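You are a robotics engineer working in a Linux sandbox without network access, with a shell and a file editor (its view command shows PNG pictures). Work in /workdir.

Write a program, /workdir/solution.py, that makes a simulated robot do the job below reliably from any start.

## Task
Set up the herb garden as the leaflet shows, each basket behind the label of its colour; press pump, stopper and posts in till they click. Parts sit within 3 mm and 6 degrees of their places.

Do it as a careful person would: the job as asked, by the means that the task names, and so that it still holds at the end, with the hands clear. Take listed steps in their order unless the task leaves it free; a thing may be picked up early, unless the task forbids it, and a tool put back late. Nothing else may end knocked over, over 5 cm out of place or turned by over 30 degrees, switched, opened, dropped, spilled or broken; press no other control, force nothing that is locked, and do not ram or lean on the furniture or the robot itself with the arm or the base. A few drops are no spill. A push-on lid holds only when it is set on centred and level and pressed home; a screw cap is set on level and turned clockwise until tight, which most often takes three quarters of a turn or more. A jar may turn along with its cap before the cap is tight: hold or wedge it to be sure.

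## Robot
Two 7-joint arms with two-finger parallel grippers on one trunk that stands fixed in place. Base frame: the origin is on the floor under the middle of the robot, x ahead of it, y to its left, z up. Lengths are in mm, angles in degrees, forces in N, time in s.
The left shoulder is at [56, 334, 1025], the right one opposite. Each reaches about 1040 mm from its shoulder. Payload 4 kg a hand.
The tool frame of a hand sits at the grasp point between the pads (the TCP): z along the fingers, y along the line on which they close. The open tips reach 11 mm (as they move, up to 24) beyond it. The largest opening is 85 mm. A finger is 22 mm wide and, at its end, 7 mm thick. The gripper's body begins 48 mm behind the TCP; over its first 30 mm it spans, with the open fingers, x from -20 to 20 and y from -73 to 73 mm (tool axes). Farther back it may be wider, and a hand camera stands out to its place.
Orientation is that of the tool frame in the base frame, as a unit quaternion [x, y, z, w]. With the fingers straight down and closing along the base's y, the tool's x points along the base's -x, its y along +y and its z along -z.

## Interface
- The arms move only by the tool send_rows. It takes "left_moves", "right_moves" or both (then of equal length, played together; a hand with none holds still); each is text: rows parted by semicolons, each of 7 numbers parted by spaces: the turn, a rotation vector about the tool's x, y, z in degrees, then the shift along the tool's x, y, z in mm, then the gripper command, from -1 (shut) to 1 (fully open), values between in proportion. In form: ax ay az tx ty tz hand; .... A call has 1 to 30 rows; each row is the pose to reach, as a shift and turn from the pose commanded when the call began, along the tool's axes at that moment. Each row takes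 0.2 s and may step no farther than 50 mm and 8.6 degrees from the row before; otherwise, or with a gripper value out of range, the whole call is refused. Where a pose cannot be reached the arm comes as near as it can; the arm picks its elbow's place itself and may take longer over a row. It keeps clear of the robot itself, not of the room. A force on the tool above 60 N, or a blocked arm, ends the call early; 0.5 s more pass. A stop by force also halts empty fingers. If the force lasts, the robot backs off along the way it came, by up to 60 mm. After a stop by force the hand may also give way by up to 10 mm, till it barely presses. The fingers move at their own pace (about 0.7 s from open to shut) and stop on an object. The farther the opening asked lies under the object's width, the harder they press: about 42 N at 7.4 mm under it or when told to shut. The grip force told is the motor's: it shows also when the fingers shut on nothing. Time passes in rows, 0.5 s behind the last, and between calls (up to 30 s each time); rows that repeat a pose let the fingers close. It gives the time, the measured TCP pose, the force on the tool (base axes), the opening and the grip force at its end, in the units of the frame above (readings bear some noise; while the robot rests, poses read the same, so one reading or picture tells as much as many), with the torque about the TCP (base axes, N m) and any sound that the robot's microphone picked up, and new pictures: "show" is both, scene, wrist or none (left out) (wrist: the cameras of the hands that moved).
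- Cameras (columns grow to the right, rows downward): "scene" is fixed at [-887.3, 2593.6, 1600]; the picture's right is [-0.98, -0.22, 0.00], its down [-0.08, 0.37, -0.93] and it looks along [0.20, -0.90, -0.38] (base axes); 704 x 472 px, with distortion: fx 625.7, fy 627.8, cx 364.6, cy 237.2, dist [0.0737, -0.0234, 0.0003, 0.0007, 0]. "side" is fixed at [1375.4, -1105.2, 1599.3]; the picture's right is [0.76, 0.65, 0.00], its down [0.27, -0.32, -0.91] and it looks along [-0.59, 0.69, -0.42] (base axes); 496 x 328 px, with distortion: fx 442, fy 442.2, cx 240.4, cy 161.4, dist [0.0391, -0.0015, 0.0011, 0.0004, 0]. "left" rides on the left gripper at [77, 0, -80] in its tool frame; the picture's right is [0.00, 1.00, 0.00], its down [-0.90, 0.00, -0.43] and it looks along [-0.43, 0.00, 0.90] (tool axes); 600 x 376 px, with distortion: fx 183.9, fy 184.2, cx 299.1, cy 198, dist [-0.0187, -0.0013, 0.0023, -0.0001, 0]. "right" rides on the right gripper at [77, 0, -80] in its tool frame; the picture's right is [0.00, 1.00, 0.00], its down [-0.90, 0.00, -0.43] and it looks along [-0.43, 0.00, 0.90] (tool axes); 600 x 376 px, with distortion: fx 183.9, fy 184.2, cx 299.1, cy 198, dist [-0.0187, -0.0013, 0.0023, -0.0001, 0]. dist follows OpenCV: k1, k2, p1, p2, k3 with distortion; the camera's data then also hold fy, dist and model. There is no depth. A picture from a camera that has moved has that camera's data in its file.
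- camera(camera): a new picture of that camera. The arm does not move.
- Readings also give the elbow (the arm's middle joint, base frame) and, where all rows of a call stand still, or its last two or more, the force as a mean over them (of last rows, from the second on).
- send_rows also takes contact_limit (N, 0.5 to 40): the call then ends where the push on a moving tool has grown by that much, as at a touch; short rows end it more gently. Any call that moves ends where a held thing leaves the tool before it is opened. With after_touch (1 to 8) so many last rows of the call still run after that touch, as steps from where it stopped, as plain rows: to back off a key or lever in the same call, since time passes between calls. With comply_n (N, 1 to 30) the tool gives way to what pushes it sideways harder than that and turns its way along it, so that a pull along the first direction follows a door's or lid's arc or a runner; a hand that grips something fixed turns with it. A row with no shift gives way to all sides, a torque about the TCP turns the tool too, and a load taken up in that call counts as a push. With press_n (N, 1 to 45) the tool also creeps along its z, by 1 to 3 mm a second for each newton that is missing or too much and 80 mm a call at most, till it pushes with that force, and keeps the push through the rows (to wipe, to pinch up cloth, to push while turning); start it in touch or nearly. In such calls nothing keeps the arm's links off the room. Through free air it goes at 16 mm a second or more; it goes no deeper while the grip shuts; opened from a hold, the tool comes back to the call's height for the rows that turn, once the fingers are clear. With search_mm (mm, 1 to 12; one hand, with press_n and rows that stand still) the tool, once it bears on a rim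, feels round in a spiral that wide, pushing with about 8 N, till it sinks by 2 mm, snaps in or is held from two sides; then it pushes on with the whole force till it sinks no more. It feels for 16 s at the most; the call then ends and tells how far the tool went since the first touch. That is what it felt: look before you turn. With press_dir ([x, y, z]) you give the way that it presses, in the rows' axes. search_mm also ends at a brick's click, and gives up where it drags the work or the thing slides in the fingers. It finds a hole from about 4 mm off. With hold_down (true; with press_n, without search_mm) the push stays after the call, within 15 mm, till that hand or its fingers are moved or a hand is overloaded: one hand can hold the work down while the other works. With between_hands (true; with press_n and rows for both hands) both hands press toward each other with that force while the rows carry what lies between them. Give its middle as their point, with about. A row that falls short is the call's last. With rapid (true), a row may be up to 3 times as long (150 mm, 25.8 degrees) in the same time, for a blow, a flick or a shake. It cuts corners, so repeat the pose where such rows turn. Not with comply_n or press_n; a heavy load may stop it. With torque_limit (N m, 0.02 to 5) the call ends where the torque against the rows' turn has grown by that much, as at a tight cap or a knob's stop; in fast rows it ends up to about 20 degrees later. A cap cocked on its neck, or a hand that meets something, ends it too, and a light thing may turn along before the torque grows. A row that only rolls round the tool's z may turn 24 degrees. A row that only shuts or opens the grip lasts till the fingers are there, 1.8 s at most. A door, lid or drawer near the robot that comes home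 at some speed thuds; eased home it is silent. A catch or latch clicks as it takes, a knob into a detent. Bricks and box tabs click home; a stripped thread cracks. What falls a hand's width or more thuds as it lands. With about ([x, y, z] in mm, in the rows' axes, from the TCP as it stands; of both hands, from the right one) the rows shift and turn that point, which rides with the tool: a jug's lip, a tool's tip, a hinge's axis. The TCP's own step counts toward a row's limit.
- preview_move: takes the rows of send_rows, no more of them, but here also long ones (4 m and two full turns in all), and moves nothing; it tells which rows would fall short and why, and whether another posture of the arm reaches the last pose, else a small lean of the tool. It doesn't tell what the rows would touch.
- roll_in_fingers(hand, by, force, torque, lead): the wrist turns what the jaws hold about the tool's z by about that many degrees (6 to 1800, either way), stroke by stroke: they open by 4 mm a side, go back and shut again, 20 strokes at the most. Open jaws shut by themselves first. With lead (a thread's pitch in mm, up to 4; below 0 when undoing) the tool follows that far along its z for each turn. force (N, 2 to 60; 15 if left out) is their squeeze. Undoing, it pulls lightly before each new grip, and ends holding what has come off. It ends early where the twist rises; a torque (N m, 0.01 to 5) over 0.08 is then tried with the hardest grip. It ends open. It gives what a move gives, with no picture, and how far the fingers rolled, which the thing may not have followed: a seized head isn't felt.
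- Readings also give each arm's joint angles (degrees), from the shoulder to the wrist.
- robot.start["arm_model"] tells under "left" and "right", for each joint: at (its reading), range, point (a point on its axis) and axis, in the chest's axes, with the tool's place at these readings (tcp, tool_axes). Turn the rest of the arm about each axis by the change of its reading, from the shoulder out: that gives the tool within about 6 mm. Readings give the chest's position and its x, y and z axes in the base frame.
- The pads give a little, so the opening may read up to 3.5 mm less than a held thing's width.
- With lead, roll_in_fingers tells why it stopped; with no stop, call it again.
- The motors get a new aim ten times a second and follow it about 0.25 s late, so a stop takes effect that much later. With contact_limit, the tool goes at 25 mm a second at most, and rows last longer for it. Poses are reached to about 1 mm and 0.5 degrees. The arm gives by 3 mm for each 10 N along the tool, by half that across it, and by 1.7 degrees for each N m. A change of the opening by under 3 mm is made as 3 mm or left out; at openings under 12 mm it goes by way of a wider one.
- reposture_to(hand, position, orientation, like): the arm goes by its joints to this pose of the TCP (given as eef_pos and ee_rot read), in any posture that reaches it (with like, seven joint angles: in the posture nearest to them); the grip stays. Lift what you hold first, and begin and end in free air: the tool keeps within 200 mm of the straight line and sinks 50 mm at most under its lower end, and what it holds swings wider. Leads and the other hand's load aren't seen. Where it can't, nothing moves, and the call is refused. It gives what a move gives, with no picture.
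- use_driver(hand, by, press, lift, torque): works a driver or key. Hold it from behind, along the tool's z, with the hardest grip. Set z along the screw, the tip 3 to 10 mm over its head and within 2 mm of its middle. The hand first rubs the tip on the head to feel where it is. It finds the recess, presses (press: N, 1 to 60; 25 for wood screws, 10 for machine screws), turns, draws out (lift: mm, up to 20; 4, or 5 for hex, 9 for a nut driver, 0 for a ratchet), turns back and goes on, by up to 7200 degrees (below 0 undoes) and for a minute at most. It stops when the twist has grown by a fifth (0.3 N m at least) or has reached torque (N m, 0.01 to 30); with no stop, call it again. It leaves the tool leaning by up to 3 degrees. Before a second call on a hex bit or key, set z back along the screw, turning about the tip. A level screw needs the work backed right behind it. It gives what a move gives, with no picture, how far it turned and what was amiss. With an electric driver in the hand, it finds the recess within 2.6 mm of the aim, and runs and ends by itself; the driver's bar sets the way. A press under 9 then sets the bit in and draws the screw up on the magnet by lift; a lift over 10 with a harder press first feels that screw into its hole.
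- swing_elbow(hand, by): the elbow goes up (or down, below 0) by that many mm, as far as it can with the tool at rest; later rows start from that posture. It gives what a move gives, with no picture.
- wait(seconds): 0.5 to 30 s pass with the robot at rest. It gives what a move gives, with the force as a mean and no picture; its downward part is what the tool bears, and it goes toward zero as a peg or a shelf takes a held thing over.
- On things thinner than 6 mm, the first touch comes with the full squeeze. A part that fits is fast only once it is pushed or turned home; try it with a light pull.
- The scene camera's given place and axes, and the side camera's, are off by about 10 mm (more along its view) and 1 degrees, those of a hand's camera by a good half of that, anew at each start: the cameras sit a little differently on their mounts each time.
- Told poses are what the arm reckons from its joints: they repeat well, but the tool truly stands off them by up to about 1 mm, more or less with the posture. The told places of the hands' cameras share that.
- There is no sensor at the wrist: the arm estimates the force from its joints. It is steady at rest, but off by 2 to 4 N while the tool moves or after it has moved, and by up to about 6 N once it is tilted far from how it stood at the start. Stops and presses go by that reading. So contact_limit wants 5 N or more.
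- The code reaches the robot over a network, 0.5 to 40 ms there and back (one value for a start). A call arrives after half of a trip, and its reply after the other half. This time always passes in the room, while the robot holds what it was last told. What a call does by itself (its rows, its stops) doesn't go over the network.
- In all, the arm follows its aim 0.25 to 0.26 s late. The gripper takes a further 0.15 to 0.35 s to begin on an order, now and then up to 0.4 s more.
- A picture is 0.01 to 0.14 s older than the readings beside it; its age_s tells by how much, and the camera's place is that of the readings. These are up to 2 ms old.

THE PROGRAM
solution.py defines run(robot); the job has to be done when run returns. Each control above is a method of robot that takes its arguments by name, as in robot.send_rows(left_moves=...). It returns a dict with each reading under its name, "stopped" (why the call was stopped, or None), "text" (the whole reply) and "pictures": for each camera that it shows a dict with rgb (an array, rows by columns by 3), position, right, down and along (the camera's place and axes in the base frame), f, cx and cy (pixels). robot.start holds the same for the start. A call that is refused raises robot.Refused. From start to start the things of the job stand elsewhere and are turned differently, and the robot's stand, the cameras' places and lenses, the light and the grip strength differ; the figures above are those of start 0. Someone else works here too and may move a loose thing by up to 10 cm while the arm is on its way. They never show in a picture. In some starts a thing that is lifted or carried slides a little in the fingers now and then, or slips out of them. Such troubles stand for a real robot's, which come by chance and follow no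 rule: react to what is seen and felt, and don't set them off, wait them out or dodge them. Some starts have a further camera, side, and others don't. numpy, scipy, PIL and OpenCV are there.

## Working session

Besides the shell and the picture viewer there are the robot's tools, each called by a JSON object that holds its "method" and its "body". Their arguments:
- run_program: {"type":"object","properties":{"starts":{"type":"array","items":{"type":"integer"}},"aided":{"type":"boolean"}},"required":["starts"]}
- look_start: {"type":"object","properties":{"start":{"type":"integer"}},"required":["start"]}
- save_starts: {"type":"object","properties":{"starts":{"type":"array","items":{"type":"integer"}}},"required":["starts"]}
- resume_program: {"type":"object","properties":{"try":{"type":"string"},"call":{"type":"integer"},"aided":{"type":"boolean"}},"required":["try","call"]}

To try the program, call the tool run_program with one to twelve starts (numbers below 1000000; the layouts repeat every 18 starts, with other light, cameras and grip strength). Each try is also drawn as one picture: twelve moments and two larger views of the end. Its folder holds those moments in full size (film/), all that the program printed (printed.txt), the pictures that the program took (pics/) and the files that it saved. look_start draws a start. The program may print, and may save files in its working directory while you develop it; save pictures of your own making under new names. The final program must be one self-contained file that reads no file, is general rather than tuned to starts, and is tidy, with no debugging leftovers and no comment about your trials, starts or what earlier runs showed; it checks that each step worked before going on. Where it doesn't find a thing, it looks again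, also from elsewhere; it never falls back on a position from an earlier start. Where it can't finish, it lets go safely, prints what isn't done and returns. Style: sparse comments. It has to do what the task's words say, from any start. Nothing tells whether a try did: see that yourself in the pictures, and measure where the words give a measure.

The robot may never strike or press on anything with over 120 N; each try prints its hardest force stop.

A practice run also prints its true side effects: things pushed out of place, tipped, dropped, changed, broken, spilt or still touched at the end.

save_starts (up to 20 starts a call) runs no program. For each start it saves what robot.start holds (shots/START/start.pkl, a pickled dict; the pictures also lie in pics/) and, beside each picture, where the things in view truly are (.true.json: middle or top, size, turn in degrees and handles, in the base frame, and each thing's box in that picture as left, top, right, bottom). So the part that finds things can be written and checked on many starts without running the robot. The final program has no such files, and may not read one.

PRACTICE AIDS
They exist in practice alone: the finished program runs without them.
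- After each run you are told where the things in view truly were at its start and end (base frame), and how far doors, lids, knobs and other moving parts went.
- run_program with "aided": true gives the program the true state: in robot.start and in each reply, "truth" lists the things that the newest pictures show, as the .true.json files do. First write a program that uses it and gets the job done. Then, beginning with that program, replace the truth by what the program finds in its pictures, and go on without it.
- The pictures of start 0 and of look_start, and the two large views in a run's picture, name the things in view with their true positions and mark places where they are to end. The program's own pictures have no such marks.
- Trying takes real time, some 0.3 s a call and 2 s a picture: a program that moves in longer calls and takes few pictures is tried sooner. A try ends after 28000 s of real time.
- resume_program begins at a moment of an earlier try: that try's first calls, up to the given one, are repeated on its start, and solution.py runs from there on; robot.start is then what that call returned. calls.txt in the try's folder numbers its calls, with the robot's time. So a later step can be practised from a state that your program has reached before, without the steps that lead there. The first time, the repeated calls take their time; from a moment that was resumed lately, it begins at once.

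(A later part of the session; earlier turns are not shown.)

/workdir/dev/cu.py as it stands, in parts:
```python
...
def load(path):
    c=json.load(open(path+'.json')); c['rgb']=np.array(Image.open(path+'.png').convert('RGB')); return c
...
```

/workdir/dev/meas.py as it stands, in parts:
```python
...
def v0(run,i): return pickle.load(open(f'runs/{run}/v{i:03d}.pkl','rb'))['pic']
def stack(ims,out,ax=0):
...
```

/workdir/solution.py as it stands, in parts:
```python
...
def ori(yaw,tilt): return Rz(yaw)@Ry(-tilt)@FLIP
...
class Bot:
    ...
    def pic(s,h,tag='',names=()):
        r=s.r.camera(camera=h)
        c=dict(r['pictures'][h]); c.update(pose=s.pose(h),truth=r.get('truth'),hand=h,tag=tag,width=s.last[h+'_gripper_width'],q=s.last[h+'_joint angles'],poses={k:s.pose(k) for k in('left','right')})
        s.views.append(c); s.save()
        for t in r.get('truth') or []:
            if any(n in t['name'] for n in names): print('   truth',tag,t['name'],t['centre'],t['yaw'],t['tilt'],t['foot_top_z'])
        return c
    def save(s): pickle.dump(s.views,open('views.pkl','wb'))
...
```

{"method": "resume_program", "body": {"try": "runs/014_start0", "call": 276, "aided": true}}

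```text
start 0: the program ran to its end; ended at 394 s after 33 calls; force stops 0; side effects: hg sponge2 broken; picture: runs/015_start0/film.png
truly, at the start (base frame, mm): grow deck middle [740.0, 415.0, 746.0], turned -90.0 degrees; basil basket middle [775.0, -112.0, 756.0], turned 5.0 degrees; peat plug middle [675.0, -82.0, 755.0], turned -13.0 degrees; clear dome middle [531.0, 56.0, 747.0], turned -124.0 degrees; thyme basket middle [765.0, -197.0, 756.0], turned -90.0 degrees; peat plug middle [850.0, -84.0, 743.0], turned -42.0 degrees; clear dome middle [640.0, -253.0, 747.0], turned -7.0 degrees; dill basket middle [765.0, -53.0, 756.0], turned -90.0 degrees; peat plug middle [685.0, -190.0, 755.0], turned -90.0 degrees; clear dome middle [639.0, -321.0, 735.0], turned 75.0 degrees; light bar middle [537.0, 251.0, 740.0], turned -81.0 degrees; water pump middle [639.0, 253.0, 745.0], turned 113.0 degrees; filler stopper middle [656.0, 460.0, 743.0], turned 152.0 degrees; lamp post middle [760.0, -263.0, 801.0], turned -90.0 degrees; lamp post middle [685.0, -263.0, 801.0], turned -90.0 degrees; garden board middle [670.0, 135.0, 735.0], turned -90.0 degrees
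truly, at the end (base frame, mm): grow deck middle [755.0, 134.0, 804.0], turned -90.0 degrees; basil basket middle [741.0, 198.0, 789.0], turned 35.0 degrees; peat plug middle [741.0, 198.0, 792.0], turned 22.0 degrees; clear dome middle [741.0, 199.0, 819.0], turned -124.0 degrees; thyme basket middle [742.0, 134.0, 789.0], turned -60.0 degrees; peat plug middle [851.0, -85.0, 743.0], turned -43.0 degrees; clear dome middle [640.0, -253.0, 747.0], turned -7.0 degrees; dill basket middle [740.0, 71.0, 789.0], turned -70.0 degrees; peat plug middle [756.0, -125.0, 740.0], turned -128.0 degrees; clear dome middle [639.0, -321.0, 735.0], turned 75.0 degrees; light bar middle [755.0, 135.0, 908.0], turned -90.0 degrees; filler stopper middle [784.0, 70.0, 807.0], turned 151.0 degrees; lamp post middle [755.0, 16.0, 848.0], turned -70.0 degrees; lamp post middle [755.0, 254.0, 848.0], turned -55.0 degrees; herb garden leaflet middle [1005.0, 84.0, 853.0], turned -86.0 degrees; garden tank middle [755.0, 135.0, 764.0], turned -90.0 degrees
 light bar [754.0, 135.0, 954.0] -90.0 0 [946.0, 963.0]
l near [753.8 141.1 946.3] err [-0.5 -0.2 -0. ] 0.3 q [ -7  67 -23  30 -24  84  91] F [0.7, -0.3, -0.4] w 44.0 41.5 
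   truth near light bar [754.0, 135.0, 930.0] -90.0 0 [921.0, 938.0]
   truth near lamp post [754.0, 16.0, 848.0] -70.0 0 [779.0, 917.0]
   truth near lamp post [755.0, 254.0, 848.0] -55.0 0 [779.0, 917.0]
l touch [755.  141.5 924.8] err [0.7 0.2 1.5] 0.5 q [ -8  68 -23  33 -24  81  93] F [1.3, -2.3, 1.6] w 44.0 41.0 
   truth touch light bar [755.0, 135.0, 908.0] -90.0 0 [900.0, 916.0]
l push [755.1 141.4 924.8]  q [ -8  68 -23  33 -24  81  93] F [0.0, -1.4, 5.5] w 44.0 41.6 
l push [754.9 141.3 924.8]  q [ -8  68 -23  34 -24  80  94] F [1.8, -1.4, 7.8] w 44.0 41.9 
l push [755.  141.3 924.8]  q [ -8  68 -23  34 -24  80  94] F [0.9, -0.2, 10.0] w 44.0 41.6 
time_s: 373.5
left_eef_pos: [755.0, 141.3, 924.8]
left_ee_rot: [-0.651, 0.654, -0.276, -0.268]
left_wrist_force: [0.9, -0.2, 10.0]
left_mean force: [0.88, -0.11, 10.09]
left_wrist_torque: [0.4, 0.34, -0.21]
left_gripper_width: 44.0
left_grip_force: 41.6
left_joint angles: [-8.2, 67.6, -23.1, 33.5, -24.3, 80.3, 93.6]
left_elbow: [443.0, 391.1, 1188.0]
right_eef_pos: [677.0, -190.2, 792.3]
right_ee_rot: [0.946, 0.003, 0.324, 0.004]
right_wrist_force: [1.0, 1.8, 1.4]
right_mean force: [0.92, 1.88, 1.43]
right_wrist_torque: [-0.23, 0.38, -0.09]
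right_gripper_width: 17.6
right_grip_force: 41.6
right_joint angles: [6.4, 48.3, -17.8, 105.4, 115.1, 24.4, -123.2]
right_elbow: [371.0, -301.0, 1305.9]
left joints allow a turn about the tool's z of: [90.0, -280.0]
chest position: [-0.3, -0.1, 1024.9]
chest axes: [[1.0, 0.0, 0.0003], [0.0, 1.0, 0.0], [-0.0003, 0.0, 1.0]]
l back [755.  141.4 924.8]  q [ -8  68 -23  33 -24  81  93] F [1.5, -2.8, 3.7] w 44.0 41.5 
l grip 62 [754.9 141.5 924.6]  q [ -8  68 -23  33 -24  81  93] F [1.6, -2.8, 1.2] w 62.0 0.0 
l tiny [754.9 141.6 926.8] err [ 0.   0.1 -0.8] 0.0 q [ -8  68 -23  33 -24  81  93] F [0.5, -2.3, -0.9] w 62.0 0.1 
l off [754.6 141.5 996.8] err [-0.3 -0.1  0. ] 0.5 q [ -6  66 -23  23 -24  90  87] F [-0.4, -1.5, -0.1] w 62.0 0.1 
   truth done light bar [755.0, 135.0, 908.0] -90.0 0 [900.0, 916.0]
r at [841.8 -88.5 778.2] err [ 0.1 -0.4  0.6] 0.2 q [  8  65 -21  68  75  16 -62] F [-1.0, 0.6, -1.0] w 40.4 0.1 
r grip 19 [841.5 -88.1 778.2]  q [  8  66 -22  67  74  17 -61] F [0.0, 0.7, 0.5] w 22.4 11.7 
r grip 40 [841.5 -88.1 778.2]  q [  8  66 -22  67  74  17 -61] F [-0.1, 0.7, 0.5] w 40.4 0.1
```

```bash
cd /workdir
mkdir -p dev/src; cat > dev/src/10_geometry.py <<'E'
"""Sets up the herb garden: pump, deck, stopper, baskets, plugs, domes, posts, light bar.

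Units are mm, degrees and N. Poses are 4x4 matrices. A part's own frame has its origin
in the middle of its foot and, in the finished garden, the axes of the tank.
"""
import itertools

import cv2
import numpy as np
from scipy import ndimage
from scipy.optimize import least_squares
from scipy.spatial.transform import Rotation

X, Y, Z = np.eye(3)
HANDS = ("left", "right")


# ---------------------------------------------------------------- geometry

def vec(*values):
    return np.array(values, float)


def norm(v):
    return np.sqrt((v * v).sum(-1))


def unit(v):
    return v / np.maximum(norm(v), 1e-9)[..., None]


def turn(rotvec):
    return Rotation.from_rotvec(rotvec, degrees=True).as_matrix()


def rotvec_of(R):
    return Rotation.from_matrix(R).as_rotvec(degrees=True)


def angle(a, b):
    return np.degrees(np.arccos(np.clip((unit(a) * unit(b)).sum(-1), -1, 1)))


def swing(a, b):
    """The shortest rotation that takes direction a to direction b."""
    axis = np.cross(a, b)
    return turn((unit(axis) if norm(axis) > 1e-9 else Y) * angle(a, b))


def pose(p=(0, 0, 0), R=np.eye(3)):
    T = np.eye(4)
    T[:3, :3], T[:3, 3] = R, p
    return T


def inverse(T):
    return pose(-T[:3, 3] @ T[:3, :3], T[:3, :3].T)


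def shifted(T, by):
    return pose(T[:3, 3] + by, T[:3, :3])


def to_world(T, P):
    return P @ T[:3, :3].T + T[:3, 3]


def to_local(T, P):
    return (P - T[:3, 3]) @ T[:3, :3]


def spread(a, b, step):
    n = max(int(round(abs(b - a) / step)), 1)
    return a + (b - a) * (np.arange(n) + 0.5) / n


def slab(origin, way, low, high):
    way = np.where(np.abs(way) < 1e-9, 1e-9, way)
    a, b = (low - origin) / way, (high - origin) / way
    return np.minimum(a, b), np.maximum(a, b)


class Box:
    def __init__(self, half_x, half_y, z0, z1, at=(0, 0), colour=None):
        self.centre = vec(*at, (z0 + z1) / 2)
        self.half = vec(half_x, half_y, (z1 - z0) / 2)
        self.colour = colour

    def distance(self, P):
        q = np.abs(P - self.centre) - self.half
        return norm(np.maximum(q, 0)) + np.minimum(q.max(-1), 0)

    def span(self, eye, way, grow):
        """Where the rays eye + t * way enter and leave."""
        a, b = slab(eye - self.centre, way, -self.half - grow, self.half + grow)
        return a.max(-1), b.min(-1)

    def hull(self):
        return self.centre + self.half * vec(*itertools.product((-1, 1), repeat=3))

    def edges(self, eye, step):
        points, tangents = [], []
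        for i, a, b in itertools.product(range(3), (-1, 1), (-1, 1)):
            if self.half[i] > 2.5:
                along = spread(1.5 - self.half[i], self.half[i] - 1.5, step)
                start = self.centre + np.roll([0, a, b], i) * self.half
                points.append(start + np.outer(along, np.eye(3)[i]))
                tangents.append(np.tile(np.eye(3)[i], (len(along), 1)))
        return np.vstack(points), np.vstack(tangents)


class Cone:
    def __init__(self, r0, r1, z0, z1, at=(0, 0), colour=None):
        self.r0, self.r1, self.z0, self.z1 = r0, r1, z0, z1
        self.at = vec(*at, 0)
        self.slope = (r1 - r0) / (z1 - z0)
        self.colour = colour

    def radius(self, z):
        return self.r0 + self.slope * (z - self.z0)

    def distance(self, P):
        z = P[..., 2]
        r = np.hypot(P[..., 0] - self.at[0], P[..., 1] - self.at[1])
        a = r - self.radius(np.clip(z, self.z0, self.z1))
        b = np.maximum(self.z0 - z, z - self.z1)
        return np.hypot(np.maximum(a, 0), np.maximum(b, 0)) + np.minimum(np.maximum(a, b), 0)

    def span(self, eye, way, grow):
        o = eye - self.at
        t0, t1 = slab(o[..., 2], way[..., 2], self.z0 - grow, self.z1 + grow)
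        r, dr = self.radius(o[..., 2]) + grow, self.slope * way[..., 2]
        a = way[..., 0] ** 2 + way[..., 1] ** 2 - dr ** 2
        a = np.where(np.abs(a) < 1e-9, 1e-9, a)
        b = way[..., 0] * o[..., 0] + way[..., 1] * o[..., 1] - r * dr
        root = b * b - a * (o[..., 0] ** 2 + o[..., 1] ** 2 - r * r)
        width = np.sqrt(np.maximum(root, 0)) / np.abs(a)
        near, far = -b / a - width, -b / a + width
        enter = np.where(a > 0, near, np.where(dr > 0, far, -np.inf))
        leave = np.where(a > 0, far, np.where(dr > 0, np.inf, near))
        return np.maximum(t0, enter), np.minimum(t1, leave)

    def ring(self, z, turns):
        out = np.stack([np.cos(turns), np.sin(turns), 0 * turns], -1)
        return self.at + self.radius(z) * out + z * Z, np.cross(Z, out)

    def hull(self):
        turns = np.radians(np.arange(0, 360, 30))
        return np.vstack([self.ring(z, turns)[0] for z in (self.z0, self.z1)])

    def edges(self, eye, step):
        lines = [self.ring(z, spread(0, 2 * np.pi, min(step / self.radius(z), 0.5)))
                 for z in (self.z0, self.z1)]
        e = eye - self.at
        ratio = self.radius(e[2]) / max(np.hypot(e[0], e[1]), 1e-6)
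        if abs(ratio) < 1:
            z = spread(self.z0, self.z1, step)
            for side in (-1, 1):
                t = np.arctan2(e[1], e[0]) + side * np.arccos(ratio)
                out = vec(np.cos(t), np.sin(t), 0)
                lines.append((self.at + np.outer(self.radius(z), out) + np.outer(z, Z),
                              np.tile(unit(Z + self.slope * out), (len(z), 1))))
        return np.vstack([p for p, _ in lines]), np.vstack([t for _, t in lines])


class Shape:
    """Solids less holes; marks are flat patches that only show in pictures."""

    def __init__(self, solids, holes=(), marks=()):
        self.solids, self.holes, self.marks = list(solids), list(holes), list(marks)
        self.hull = np.vstack([s.hull() for s in self.solids])
        self.centre = (self.hull.min(0) + self.hull.max(0)) / 2
        self.size = np.ptp(self.hull, axis=0)
        self.radius = norm(self.hull - self.centre).max()

    def distance(self, P):
        d = np.min([s.distance(P) for s in self.solids], axis=0)
        for hole in self.holes:
            q = hole.distance(P)
            if isinstance(hole, Box):
                q = np.where(P[..., 2] > hole.centre[2], hole.distance(P * [1, 1, 0] + hole.centre[2] * Z), q)
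            d = np.maximum(d, -q)
        return d

    def hits(self, eye, way, grow=0.0):
        """For each ray eye + t * way, t and index of the first solid that it meets."""
        gaps = [h.span(eye, way, 0.05 - min(grow, 0)) for h in self.holes]
        first = []
        for solid in self.solids:
            t0, t1 = solid.span(eye, way, grow)
            for a, b in gaps + gaps[:1]:
                t0 = np.where((a <= t0) & (t0 < b), b, t0)
            first.append(np.where((t0 < t1) & (t1 > 0), t0, np.inf))
        return np.min(first, axis=0), np.argmin(first, axis=0)
E
```

```text
(no output)
```

```bash
cd /workdir; python - <<'E'
s=open('dev/src/10_geometry.py').read()
a=s.index('class Shape:')
s=s[:a]+'''class Shape:
    """Solids less holes. Marks only show in pictures; walls stand in for the solids in collisions."""

    def __init__(self, solids, holes=(), marks=(), walls=None):
        self.solids, self.holes, self.marks = list(solids), list(holes), list(marks)
        self.walls = walls or self.solids
        self.hull = np.vstack([s.hull() for s in self.solids])
        self.centre = (self.hull.min(0) + self.hull.max(0)) / 2
        self.size = np.ptp(self.hull, axis=0)
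        self.radius = norm(self.hull - self.centre).max()

    def distance(self, P):
        return np.min([s.distance(P) for s in self.walls], axis=0)

    def hits(self, eye, way, grow=0.0):
        """For each ray eye + t * way, the t and the index of the first solid that it meets."""
        gaps = [h.span(eye, way, 0.05 + abs(grow)) for h in self.holes]
        first = []
        for solid in self.solids:
            t0, t1 = solid.span(eye, way, grow)
            for a, b in gaps + gaps[:1]:
                t0 = np.where((a <= t0) & (t0 < b), b, t0)
            first.append(np.where((t0 < t1) & (t1 > 0), t0, np.inf))
        return np.min(first, axis=0), np.argmin(first, axis=0)
'''
open('dev/src/10_geometry.py','w').write(s)
E
cat > dev/src/20_parts.py <<'E'


# ---------------------------------------------------------------- the kit

TABLE_Z, BOARD_Z = 720.0, 732.0
POST_SEATS = [(0, 119), (0, -119)]
BASKET_SEATS = [(-14, 64), (-14, 0), (-14, -64)]
FILLER_SEAT = (30, -64)
CRADLE = (23.5, 0)
BASKET_COLOURS = ("green", "purple", "yellow")

RIBS = ([Box(1.5, 16, 6, 10, (CRADLE[0] + x, 0), "black") for x in (-15.3, 15.3)]
        + [Box(11, 1.5, 6, 10, (CRADLE[0], y), "black") for y in (-22.3, 22.3)])
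SHAPES = {
    "tank": Shape(
        [Box(55, 136, 0, 65, colour="white")],
        [Box(47.6, 99.3, 6, 65)] + [Cone(5.6, 5.6, 46, 65, at) for at in POST_SEATS],
        RIBS,
        [Box(3.7, 136, 0, 65, (x, 0)) for x in (-51.3, 51.3)]
        + [Box(55, 18.4, 0, 65, (0, y)) for y in (-117.7, 117.7)] + [Box(55, 136, 0, 6)] + RIBS),
    "pump": Shape([Box(13, 20, 0, 26, colour="black"), Cone(3.5, 3.5, 26, 36, colour="blue")]),
    "deck": Shape(
        [Box(53, 104, 7, 11, colour="grey"), Box(46.6, 98.3, 0, 7, colour="grey"),
         Box(5, 25, 11, 29, (30, 0), "grey")],
        [Box(43.6, 95.3, 0, 7), Cone(10.2, 10.2, 7, 11, FILLER_SEAT)]
        + [Cone(16.5, 16.5, 7, 11, at) for at in BASKET_SEATS],
        [Box(6, 21, 11, 11.1, (-44, y)) for _, y in BASKET_SEATS]),
    "stopper": Shape([Cone(9.5, 9.5, 0, 6, colour="blue"), Cone(14, 14, 6, 9, colour="blue"),
                      Cone(7.1, 7.1, 9, 23, colour="blue")]),
    "basket": Shape([Cone(12, 15.3, 0, 36), Cone(22.5, 22.5, 36, 39), Cone(18.4, 18.4, 39, 49)],
                    [Cone(10, 14.5, 4, 49)]),
    "plug": Shape([Cone(8.5, 11.8, 0, 47, colour="brown")]),
    "dome": Shape([Cone(22.3, 22.3, 0, 21, colour="clear"), Cone(22.3, 19, 21, 26, colour="clear"),
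                   Cone(19, 11, 26, 30, colour="clear")]),
    "post": Shape([Cone(4.7, 4.7, 0, 18, colour="black"), Cone(7.5, 7.5, 18, 121, colour="metal"),
                   Cone(4, 4, 121, 132, colour="gold"), Cone(4, 1.2, 132, 138, colour="gold")]),
    "bar": Shape([Box(22, 135, 0, 16, colour="white")], [Cone(5.3, 5.3, 0, 16, at) for at in POST_SEATS],
                 [Box(1, 90, 16, 16.1, (x, 0)) for x in (-8, 0, 8)]),
    "board": Shape([Box(140, 430, 0, 12)]),
}
E
cat > dev/src/30_hand.py <<'E'


# ---------------------------------------------------------------- the hand

FULL_OPENING = 85.0
CAMERA_MOUNT = pose((77, 0, -80), Rotation.from_euler("xyz", (-25.5, 0, 90), degrees=True).as_matrix())


def tip_reach(opening):
    """How far the finger tips stand beyond the TCP."""
    return np.sqrt(57.5 ** 2 - (opening / 2 - 5.7) ** 2) - 33.5


def finger_links(opening):
    """The links of both fingers as (frame in the tool's, box)."""
    g, tip = opening / 2, tip_reach(opening)
    lean = np.radians(-7 + 46 * (1 - opening / FULL_OPENING))
    knuckle = (30.6 + 31.7 * np.cos(lean), -83.8 + 31.7 * np.sin(lean))
    heel = (g + 25.5, tip - 50.8)
    bars = [((g + 3.75, tip - 37), (g + 3.75, tip), 11, 3.75),
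            ((g + 10, tip - 45), (g + 8.5, tip - 5), 6.6, 3),
            ((g + 7.5, tip - 44.3), heel, 7.5, 6.5),
            (heel, knuckle, 11.5, 6.5),
            ((g + 7.5, tip - 41), (13.2, -78), 16, 6),
            ((10, -48.5), (10, -90), 19, 11)]
    links = []
    for side in (1, -1):
        for a, b, half_x, half_y in bars:
            a, b = vec(0, side * a[0], a[1]), vec(0, side * b[0], b[1])
            along = unit(b - a)
            links.append((pose(a, np.column_stack([X, np.cross(along, X), along])),
                          Box(half_x, half_y, 0, norm(b - a))))
    return links
E
cat > dev/src/40_view.py <<'E'


# ---------------------------------------------------------------- pictures

class View:
    """One picture of a hand's camera."""

    def __init__(self, picture, hand, opening):
        self.hand, self.opening = hand, opening
        self.rgb = np.asarray(picture["rgb"])[..., :3]
        self.focal = vec(picture["f"], picture.get("fy", picture["f"]))
        self.middle = vec(picture["cx"], picture["cy"])
        self.lens = np.resize(np.asarray(picture.get("dist", [0]), float), 5)
        axes = np.column_stack([picture["right"], picture["down"], picture["along"]])
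        self.camera = pose(picture["position"], Rotation.from_matrix(axes).as_matrix())
        self.tool = self.camera @ inverse(CAMERA_MOUNT)
        self.smooth = cv2.GaussianBlur(self.rgb.astype(np.float32), (0, 0), 0.6)

    def mount(self, error):
        """Sets the camera off its nominal mount by a shift and a turn along the tool's axes."""
        self.camera = self.tool @ pose(CAMERA_MOUNT[:3, 3] + error[:3], turn(error[3:6]) @ CAMERA_MOUNT[:3, :3])

    @property
    def eye(self):
        return self.camera[:3, 3]

    def project(self, P):
        q = to_local(self.camera, P)
        depth = np.maximum(q[..., 2], 1e-3)
        a, b = np.clip(q[..., 0] / depth, -2.6, 2.6), np.clip(q[..., 1] / depth, -2, 2)
        k1, k2, p1, p2, _ = self.lens
        r = a * a + b * b
        k = 1 + k1 * r + k2 * r * r
        flat = np.stack([a * k + 2 * p1 * a * b + p2 * (r + 2 * a * a),
                         b * k + p1 * (r + 2 * b * b) + 2 * p2 * a * b], -1)
        return flat * self.focal + self.middle

    def directions(self, pixels):
        """Rays through pixels, in the camera's axes."""
        K = vec([self.focal[0], 0, self.middle[0]], [0, self.focal[1], self.middle[1]], Z)
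        flat = cv2.undistortPoints(np.asarray(pixels, float).reshape(-1, 1, 2), K, self.lens)[:, 0]
        return np.column_stack([flat, np.ones(len(flat))])

    def framed(self, pixels, border=2):
        return ((pixels >= border) & (pixels <= vec(*self.rgb.shape[1::-1]) - 1 - border)).all(-1)

    def behind_fingers(self, P, grow=1.0):
        eye = to_local(self.tool, self.eye)
        way = to_local(self.tool, P) - eye
        hidden = np.zeros(P.shape[:-1], bool)
        for frame, box in finger_links(self.opening):
            t0, t1 = box.span(to_local(frame, eye), way @ frame[:3, :3], grow)
            hidden |= (t0 < t1) & (t0 < 1) & (t1 > 0)
        return hidden


def sample(image, pixels):
    """Bilinear values of an image at pixels of any shape (..., 2)."""
    count = pixels.size // 2
    flat = np.zeros((count // 512 + 1, 512, 2), np.float32)
    flat.reshape(-1, 2)[:count] = pixels.reshape(-1, 2)
    values = cv2.remap(image, flat, None, cv2.INTER_LINEAR, borderMode=cv2.BORDER_REPLICATE)
    return values.reshape(-1, *image.shape[2:])[:count].reshape(pixels.shape[:-1] + image.shape[2:])


def own_edges(shape, eye, step):
    """Points and tangents of the edges seen from eye, and on which side (+1, -1 or 0) the outside is."""
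    lines = [s.edges(eye, step) for s in shape.solids + shape.holes + shape.marks]
    P, tangent = np.vstack([p for p, _ in lines]), np.vstack([t for _, t in lines])
    way = P - eye
    across = unit(np.cross(way, tangent))
    seen = (shape.hits(eye, way, -0.3)[0] > 1) & (angle(way, tangent) > 12) & (angle(way, tangent) < 168)
    left, right = (np.isinf(shape.hits(eye, way + 0.7 * side * across)[0]) for side in (1, -1))
    seen &= ~(left & right)
    return P[seen], tangent[seen], (left.astype(int) - right)[seen]
E
cat > dev/build.py <<'E'
import glob,sys
src=''.join(open(f).read() for f in sorted(glob.glob('/workdir/dev/src/[0-9]*.py')))
open('/workdir/dev/sol.py','w').write(src)
if len(sys.argv)>1:
    extra=''.join('\n\n'+open(f).read() for f in sys.argv[1:] if f!='final')
    open('/workdir/solution.py','w').write(src+extra)
E
cat > dev/dv.py <<'E'
import sys,os,pickle,glob,time;sys.path.insert(0,'/workdir/dev')
os.system('python /workdir/dev/build.py')
from sol import *
import sol
from PIL import Image
np.set_printoptions(suppress=True,linewidth=170,precision=2)
_L,_X,_k=pickle.load(open('/workdir/tmp/fing3.pkl','rb'));CAL=dict(zip(_k,_X))
def mkview(c,s,hand=None,w=None):
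    v=View(c,hand or c['hand'],w or c['width']);v.truth=c.get('truth');v.tag=c.get('tag')
    if (s,v.hand) in CAL: v.mount(CAL[s,v.hand])
    return v
def views(run,s): return [mkview(c,s) for c in pickle.load(open(f'/workdir/runs/{run:03d}_start{s}/views.pkl','rb'))]
KIND={'garden tank':'tank','water pump':'pump','grow deck':'deck','filler stopper':'stopper','basil basket':'basket','thyme basket':'basket','dill basket':'basket','peat plug':'plug','clear dome':'dome','lamp post':'post','light bar':'bar','garden board':'board'}
COL={'basil basket':'green','thyme basket':'purple','dill basket':'yellow'}
def tpose(t):
    k=KIND[t['name']];R=turn(Z*(t['yaw']+90));c=vec(*t['centre'])
    if k=='board': return pose((c[0],c[1],720),R)
    if k=='pump' and 80<t['tilt']<100: R=R@turn(-90*Y)
    T=pose(c-R@SHAPES[k].centre,R)
    if t['tilt']==0: T[2,3]=t['foot_top_z'][0]
    return T
def stack(ims,out=None,ax=0):
    o=1-ax;w=max(i.shape[o] for i in ims);pad=lambda i:[(0,3),(0,w-i.shape[1]),(0,0)] if ax==0 else [(0,w-i.shape[0]),(0,3),(0,0)]
    im=np.concatenate([np.pad(i,pad(i)) for i in ims],ax)
    if out: Image.fromarray(im).save(out)
    return im
def grid(ims,cols,out='/workdir/tmp/a.png'): return stack([stack(ims[i:i+cols],None,1) for i in range(0,len(ims),cols)],out)
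def crop(v,uv,half,size,dots=(),gam=.7,text=''):
    S=size/(2*half);g=(np.arange(size)+.5)/S-half
    mx,my=np.meshgrid((uv[0]+g).astype(np.float32),(uv[1]+g).astype(np.float32))
    im=cv2.remap(v.rgb,mx,my,cv2.INTER_CUBIC);im=np.ascontiguousarray((255*(im/255)**gam).astype(np.uint8))
    for pts,col in dots:
        for p in pts:
            q=((p-uv+half)*S-.5)
            if abs(q).max()<5000: cv2.circle(im,(int(q[0]*16),int(q[1]*16)),16,col,-1,cv2.LINE_AA,4)
    if text: cv2.putText(im,text,(2,12),0,.42,(255,0,0))
    return im
def overlay(v,kind,T,size=300,text='',step=None):
    sh=SHAPES[kind];P,t,o=own_edges(sh,to_local(T,v.eye),step or max(2.5,sh.radius/15));P=to_world(T,P);k=~v.behind_fingers(P)
    uv=v.project(P);h=v.project(to_world(T,sh.hull));c=(h.min(0)+h.max(0))/2
    return crop(v,c,min(np.ptp(h,axis=0).max()*.6+3,300),size,[(uv[k&(o!=0)],(255,0,0)),(uv[k&(o==0)],(0,255,255))],text=text)
E
python - <<'E'
import sys;sys.path.insert(0,'dev')
from dv import *
ims=[]
for run,i in((10,0),(11,6),(12,12),(13,1),(13,19),(14,3)):
    v=views(run,0)[i];yy,xx=np.mgrid[:376,:600];d=v.directions(np.c_[xx.ravel(),yy.ravel()])
    m=v.behind_fingers(to_world(v.camera,d*500),0).reshape(376,600).astype(np.uint8)
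    im=(255*(v.rgb/255)**.5).astype(np.uint8);im[(m-cv2.erode(m,np.ones((3,3))))>0]=(255,0,0);ims.append(cv2.resize(im[190:,100:500],None,fx=1.5,fy=1.5))
grid(ims,2)
E
```

```text
(no output)
```

View /workdir/tmp/a.png

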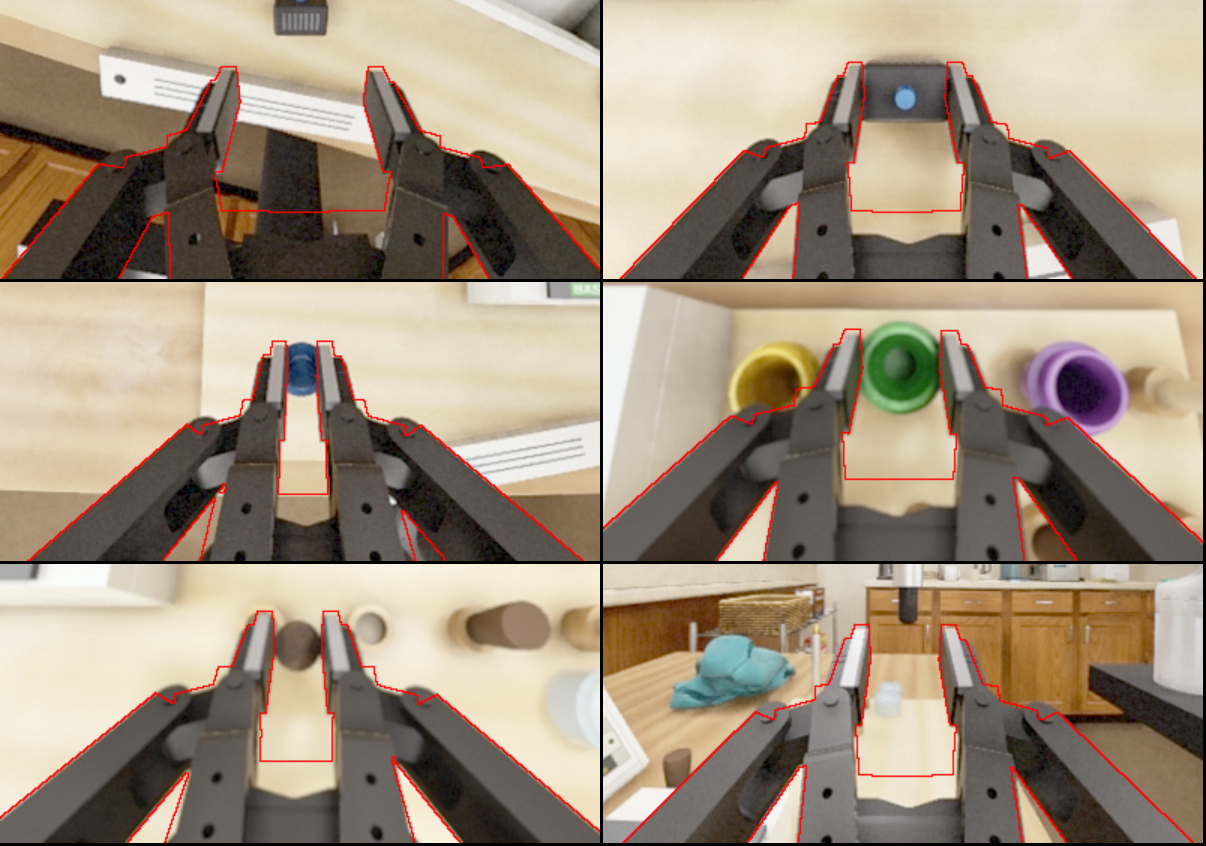

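```bash
cd /workdir; python - <<'E'
s=open('dev/src/30_hand.py').read()
s=s.replace("heel = (g + 25.5, tip - 50.8)","heel = (g + 26.5, tip - 48.5)").replace("((g + 7.5, tip - 44.3), heel, 7.5, 6.5)","((g + 7.5, tip - 44.3), heel, 8, 6.5)").replace("(13.2, -78), 16, 6)","(13.2, -78), 17, 6)").replace("(10, -90), 19, 11)","(10, -90), 12, 11)")
open('dev/src/30_hand.py','w').write(s)
E
python - <<'E'
import sys;sys.path.insert(0,'dev')
from dv import *
from meas import v0
T0=views(9,0);tr={}
for v in T0:
    for t in v.truth: tr[(t['name'],tuple(t['centre']))]=t
tr=list(tr.values())
def near(name,p): return min([t for t in tr if name in t['name']],key=lambda t:norm(vec(*t['centre'][:2])-p))
ims=[]
for i,h,name,p in((9,'left','pump',(0,0)),(10,'left','stopper',(0,0)),(13,'left','dome',(531,56)),(18,'right','dome',(640,-253)),(17,'right','plug',(675,-82)),(16,'right','basil',(0,0)),(17,'right','dill',(0,0)),(20,'right','thyme',(0,0)),(19,'right','post',(685,-263)),(6,'left','tank',(0,0)),(11,'left','deck',(0,0)),(18,'right','plug',(685,-190))):
    v=mkview(v0('003_start0',i),0,h,85);t=near(name,p);ims.append(overlay(v,KIND[t['name']],tpose(t),300,name))
grid(ims,4)
E
```

```text
(no output)
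```

View /workdir/tmp/a.png

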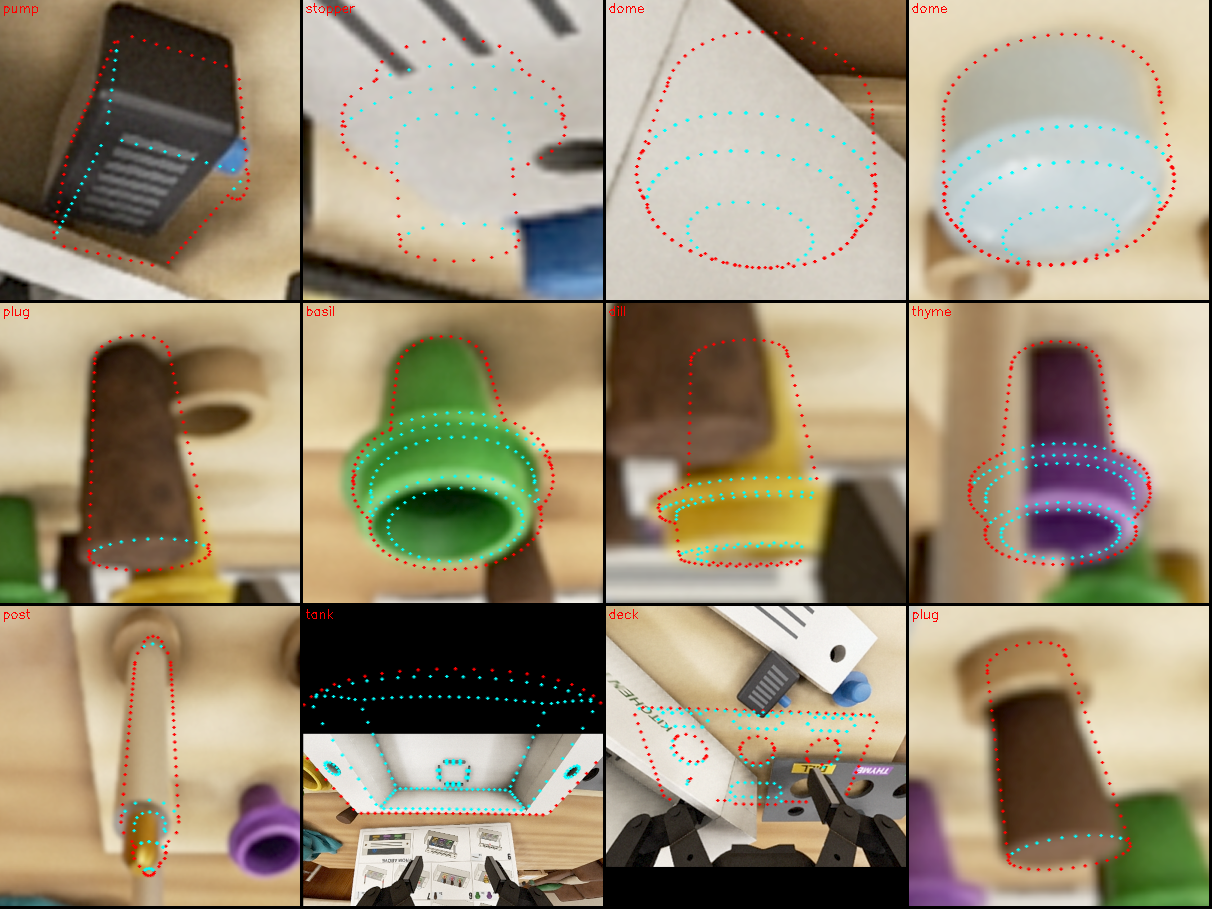

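```bash
cd /workdir; cat > dev/colstat.py <<'E'
from dv import *
def scene(V):
    tr={}
    for v in V:
        for t in v.truth or []: tr[(t['name'],tuple(t['centre']))]=t
    return list(tr.values())
def labels(v,tr):
    yy,xx=np.mgrid[:376,:600];d=v.directions(np.c_[xx.ravel(),yy.ravel()])@v.camera[:3,:3].T
    best=np.full(len(d),np.inf);lab=np.full(len(d),'',object)
    t=(720-v.eye[2])/np.minimum(d[:,2],-1e-6);P=v.eye+d*t[:,None];m=(P[:,0]>495)&(P[:,0]<880)&(abs(P[:,1])<560);lab[m]='table';best[m]=t[m]
    m=(P[:,0]<470)&(P[:,0]>350);lab[m]='floor'
    for th in tr:
        if th['name'] not in KIND: continue
        k=KIND[th['name']];T=tpose(th);sh=SHAPES[k];h=v.project(to_world(T,sh.hull));lo,hi=h.min(0)-12,h.max(0)+12
        m=np.flatnonzero(((xx>=lo[0])&(xx<=hi[0])&(yy>=lo[1])&(yy<=hi[1])).ravel()) if k not in('board','tank') else np.arange(len(d))
        if not len(m): continue
        t,i=sh.hits(to_local(T,v.eye),d[m]@T[:3,:3]);w=t<best[m];best[m[w]]=t[w]
        names=np.array([COL.get(th['name']) or (k if k in('board','tank','bar') else s.colour+('2' if k=='pump' and s.colour=='blue' else '')) for s in sh.solids],object)
        lab[m[w]]=names[i[w]] if th['tilt'] in(0,90) and not(k=='plug' and th['tilt']) else ''
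    lab[v.behind_fingers(v.eye+d*500,2)]=''
    return lab.reshape(376,600)
if __name__=='__main__':
    out=[];rng=np.random.default_rng(0)
    for run,s in [(9,s) for s in(0,1,3,4,7,8,11,13,15,17)]+[(5,12)]:
        V=views(run,s);tr=scene(V)
        for i,v in enumerate(V):
            L=labels(v,tr);px={}
            for n in set(L.ravel())-{''}:
                m=cv2.erode((L==n).astype(np.uint8),np.ones((3,3) if n in('gold','blue2','blue','metal') else (5,5)))>0
                p=v.smooth[m]
                if len(p)>3: px[n]=p[rng.choice(len(p),min(len(p),1500 if n in('board','table') else 200),replace=False)]
            out.append((s,i,v.hand,px))
    pickle.dump(out,open('/workdir/tmp/colpx.pkl','wb'))
E
time python dev/colstat.py; python - <<'E'
import pickle,numpy as np
np.set_printoptions(suppress=True,linewidth=200)
D=pickle.load(open('/workdir/tmp/colpx.pkl','rb'))
N=['board','table','tank','grey','black','brown','clear','blue','green','purple','yellow','gold']
print(' '*8,*[n.ljust(13) for n in N])
for s,i,h,px in D:
    if i in(2,10): print(str(s).rjust(2),h.ljust(5),*[('%3d %3d %3d  '%tuple(np.median(px[n],0)) if n in px else ' '*13) for n in N])
E
```

```text
         board         table         tank          grey          black         brown         clear         blue          green         purple        yellow        gold         
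 0 left  215 196 157   177 136  83   199 193 180    92  92  91    46  43  42    73  46  28   178 187 189    39  77 129    32  83  19    78  35  88   148 108  12   149  99  28  
 0 right 227 212 174   197 157  99   215 210 196   110 110 108    46  40  29    86  58  37   196 207 208    51  84 130    50 107  32    93  45 104   167 135  23   133  91  38  
 1 left  250 223 176   198 148  92   239 231 220   109 110 110    45  42  43    85  55  36   217 227 229    47  86 151    50 120  34    98  46 114   174 127  17   208 159  55  
 1 right 240 225 193   199 158 107   227 225 223   105 109 114    60  54  53    89  62  46   212 227 240    48  88 152    49 113  36    99  50 125   174 137  26   149 100  32  
 3 left  207 189 152   176 137  86   185 181 169    88  88  89    58  55  52    55  34  20   174 183 187    45  81 136    39  94  25    75  34  86   143 105  14                
 3 right 245 225 183   205 159 100   223 217 204   106 106 105    62  59  56    82  54  36   212 222 224    49  89 148    43 105  28    86  38  96   160 116  17   169 114  29  
 4 left  254 247 189   211 160  91   253 253 253   100 105 104    67  67  59   101  72  47   228 248 246    58 116 177    81 181  62   139  76 164   212 173  37   220 182  78  
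 4 right 254 231 181   201 147  85   253 253 247   112 111 109    74  68  59   103  69  46   225 227 225    62 108 169    84 175  58   144  74 158   218 170  32   180 120  37  
 7 left  238 199 128   178 117  57   252 236 212    95  86  73    33  27  21    84  49  26   212 208 195    47  93 136    65 135  34   135  61 122   201 143  22   200 152  45  
 7 right 194 175 116   143  99  49   204 202 187    75  73  65    27  24  20    73  46  25   178 185 175    38  74 116    57 125  33   105  48 104   171 138  21   164 122  30  
 8 left  234 210 158   202 155  97   219 211 204                  49  44  42    70  43  27   186 196 197    71 114 173    40  95  26    81  34  98   173 122  19                
 8 right 215 191 145   180 130  76   201 193 187                  45  40  38    66  39  23   183 189 188    46  84 137    38  97  24    71  28  79   167 120  16   156 106  33  
11 left  208 203 169   177 149 101   196 205 194    77  84  92    49  51  54    55  36  21   168 194 208    64 116 181    35  94  25    66  31  85   147 114  21                
11 right 241 215 167   205 157  99   231 219 201    96  95  96    30  22  18    67  40  23   192 201 202    62 108 169    35  93  18    77  33  83   147  98  10   135  82  22  
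13 left  208 192 156   161 121  78   207 207 203    85  91 100    58  59  63    68  48  36   174 190 201    52  93 152    33  96  27    82  39 113   155 117  19   163 118  40  
13 right 236 211 171   184 137  86   229 217 206   113 114 120    54  48  49    82  54  39   204 209 209    58  97 152    37  99  26    86  37 107   176 132  21   154 102  28  
15 left  194 179 128   192 160  92   199 198 182    95  91  82    70  67  59    73  47  27   189 202 194    41  76 123    41  98  25    79  35  83   159 124  20                
15 right 238 210 150   214 165  99   249 240 223   116 107  96    72  67  61    93  57  34   221 226 217    45  84 133    53 119  33   105  47 107   194 143  20   169 117  36  
17 left  249 214 154   209 148  84   233 215 196   114 103  94    63  54  50    79  46  26   215 216 210    58  93 141    46 101  25    97  42  96   155 101  11                
17 right 248 225 168   205 152  90   232 224 210   114 107 106    37  27  17    89  57  35   225 234 232    51  81 133    51 113  30    97  44 107   182 134  21   148  94  28  
12 left  254 254 254   254 254 254   254 254 254   254 254 254   241 235 219   240 209 168   254 254 254   226 253 253   189 253 130   252 170 245   254 254 254                
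12 right 230 216 179   194 164 109   208 205 194    95  97  94    94  85  78    66  42  26   203 214 214    55 102 141    43  99  23    86  39  99   140  99  14   156 114  40  
real	1m23.412s
user	2m38.208s
sys	0m6.225s
```

```bash
cd /workdir; python - <<'E'
import pickle,numpy as np,cv2
from PIL import Image
np.set_printoptions(suppress=True,linewidth=200,precision=2)
D=pickle.load(open('/workdir/tmp/colpx.pkl','rb'))
F={};C={}
for s,i,h,px in D:
    if (s,h)==(12,'left'): continue
    g=np.array([220,200,158])/np.median(px['board'],0)
    for n,p in px.items():
        q=np.log(p*g+10);F.setdefault(n,[]).append(np.c_[q.mean(1),q[:,0]-q[:,1],q[:,2]-q[:,1]][:200]);C.setdefault(n,[]).append((p*g)[:200])
for n in F:
    F[n]=np.vstack(F[n]);C[n]=np.vstack(C[n]);print(n.ljust(7),*[np.percentile(F[n][:,k],[2,16,50,84,98]) for k in range(3)])
cols=dict(board=(255,220,120),table=(255,140,0),floor=(120,120,0),tank=(255,255,255),bar=(200,200,200),grey=(130,130,130),black=(255,0,255),brown=(255,0,0),clear=(0,255,255),blue=(0,0,255),blue2=(80,80,255),green=(0,255,0),purple=(160,0,200),yellow=(255,255,0),gold=(255,180,180))
ims=[]
for (i,lo,hi),(j,l2,h2) in(((1,-1.2,1.),(2,-2,1.)),((1,-.25,.65),(2,-1.2,.3)),((2,-1.2,.4),(0,2.6,5.7)),((1,-.25,.65),(0,2.6,5.7))):
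    im=np.zeros((560,600,3),np.uint8)
    for n,c in cols.items():
        f=F[n][np.random.permutation(len(F[n]))[:4000]];x=((f[:,i]-lo)/(hi-lo)*600).astype(int);y=((h2-f[:,j])/(h2-l2)*560).astype(int);k=(x>=0)&(x<600)&(y>=0)&(y<560);im[y[k],x[k]]=c
    ims.append(im)
Image.fromarray(np.vstack([np.hstack(ims[:2]),np.hstack(ims[2:])])).save('tmp/a.png')
E
```

```text
blue    [3.84 4.27 4.64 4.97 5.19] [-0.87 -0.68 -0.51 -0.28  0.07] [-0.1   0.28  0.43  0.54  0.62]
table   [4.36 4.75 4.94 5.1  5.31] [0.1  0.19 0.26 0.32 0.38] [-0.55 -0.49 -0.43 -0.35 -0.14]
clear   [4.99 5.23 5.32 5.39 5.5 ] [-0.1  -0.06 -0.03 -0.    0.06] [-0.14 -0.05  0.    0.05  0.11]
yellow  [3.23 3.71 4.4  4.88 5.12] [0.08 0.16 0.29 0.42 0.56] [-1.99 -1.71 -1.43 -1.01 -0.7 ]
black   [2.93 3.36 4.14 4.53 4.95] [-0.03  0.01  0.06  0.2   0.33] [-0.44 -0.24 -0.03  0.03  0.08]
tank    [4.58 5.02 5.35 5.49 5.56] [-0.04  0.    0.03  0.07  0.17] [-0.3  -0.11 -0.04  0.02  0.11]
board   [4.71 5.17 5.3  5.36 5.42] [0.03 0.07 0.09 0.13 0.24] [-0.43 -0.29 -0.22 -0.16 -0.11]
purple  [2.75 3.38 4.28 4.73 5.05] [0.27 0.49 0.65 0.78 0.98] [0.34 0.6  0.79 1.   1.24]
grey    [3.74 4.51 4.67 4.9  5.33] [-0.18 -0.03  0.01  0.06  0.19] [-0.74 -0.04  0.02  0.05  0.24]
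brown   [2.86 3.42 4.08 4.28 4.44] [0.29 0.33 0.38 0.46 0.59] [-0.62 -0.45 -0.35 -0.29 -0.23]
floor   [2.69 3.8  4.23 4.54 4.82] [0.03 0.22 0.29 0.36 0.65] [-1.08 -0.45 -0.38 -0.29  0.01]
bar     [4.82 5.31 5.46 5.53 5.58] [-0.07 -0.02  0.    0.04  0.15] [-0.23 -0.05 -0.    0.06  0.15]
green   [2.57 3.04 4.02 4.56 4.9 ] [-1.24 -0.99 -0.75 -0.56 -0.34] [-1.52 -1.25 -1.06 -0.76 -0.48]
metal   [4.54 4.79 5.   5.13 5.28] [0.07 0.12 0.17 0.23 0.31] [-0.49 -0.37 -0.26 -0.15 -0.06]
gold    [3.65 4.04 4.41 4.88 5.22] [0.09 0.21 0.39 0.51 0.66] [-1.63 -1.37 -1.05 -0.63 -0.23]
blue2   [3.58 4.08 4.53 4.84 5.1 ] [-0.64 -0.49 -0.37 -0.2   0.18] [-0.22  0.26  0.38  0.47  0.55]
```

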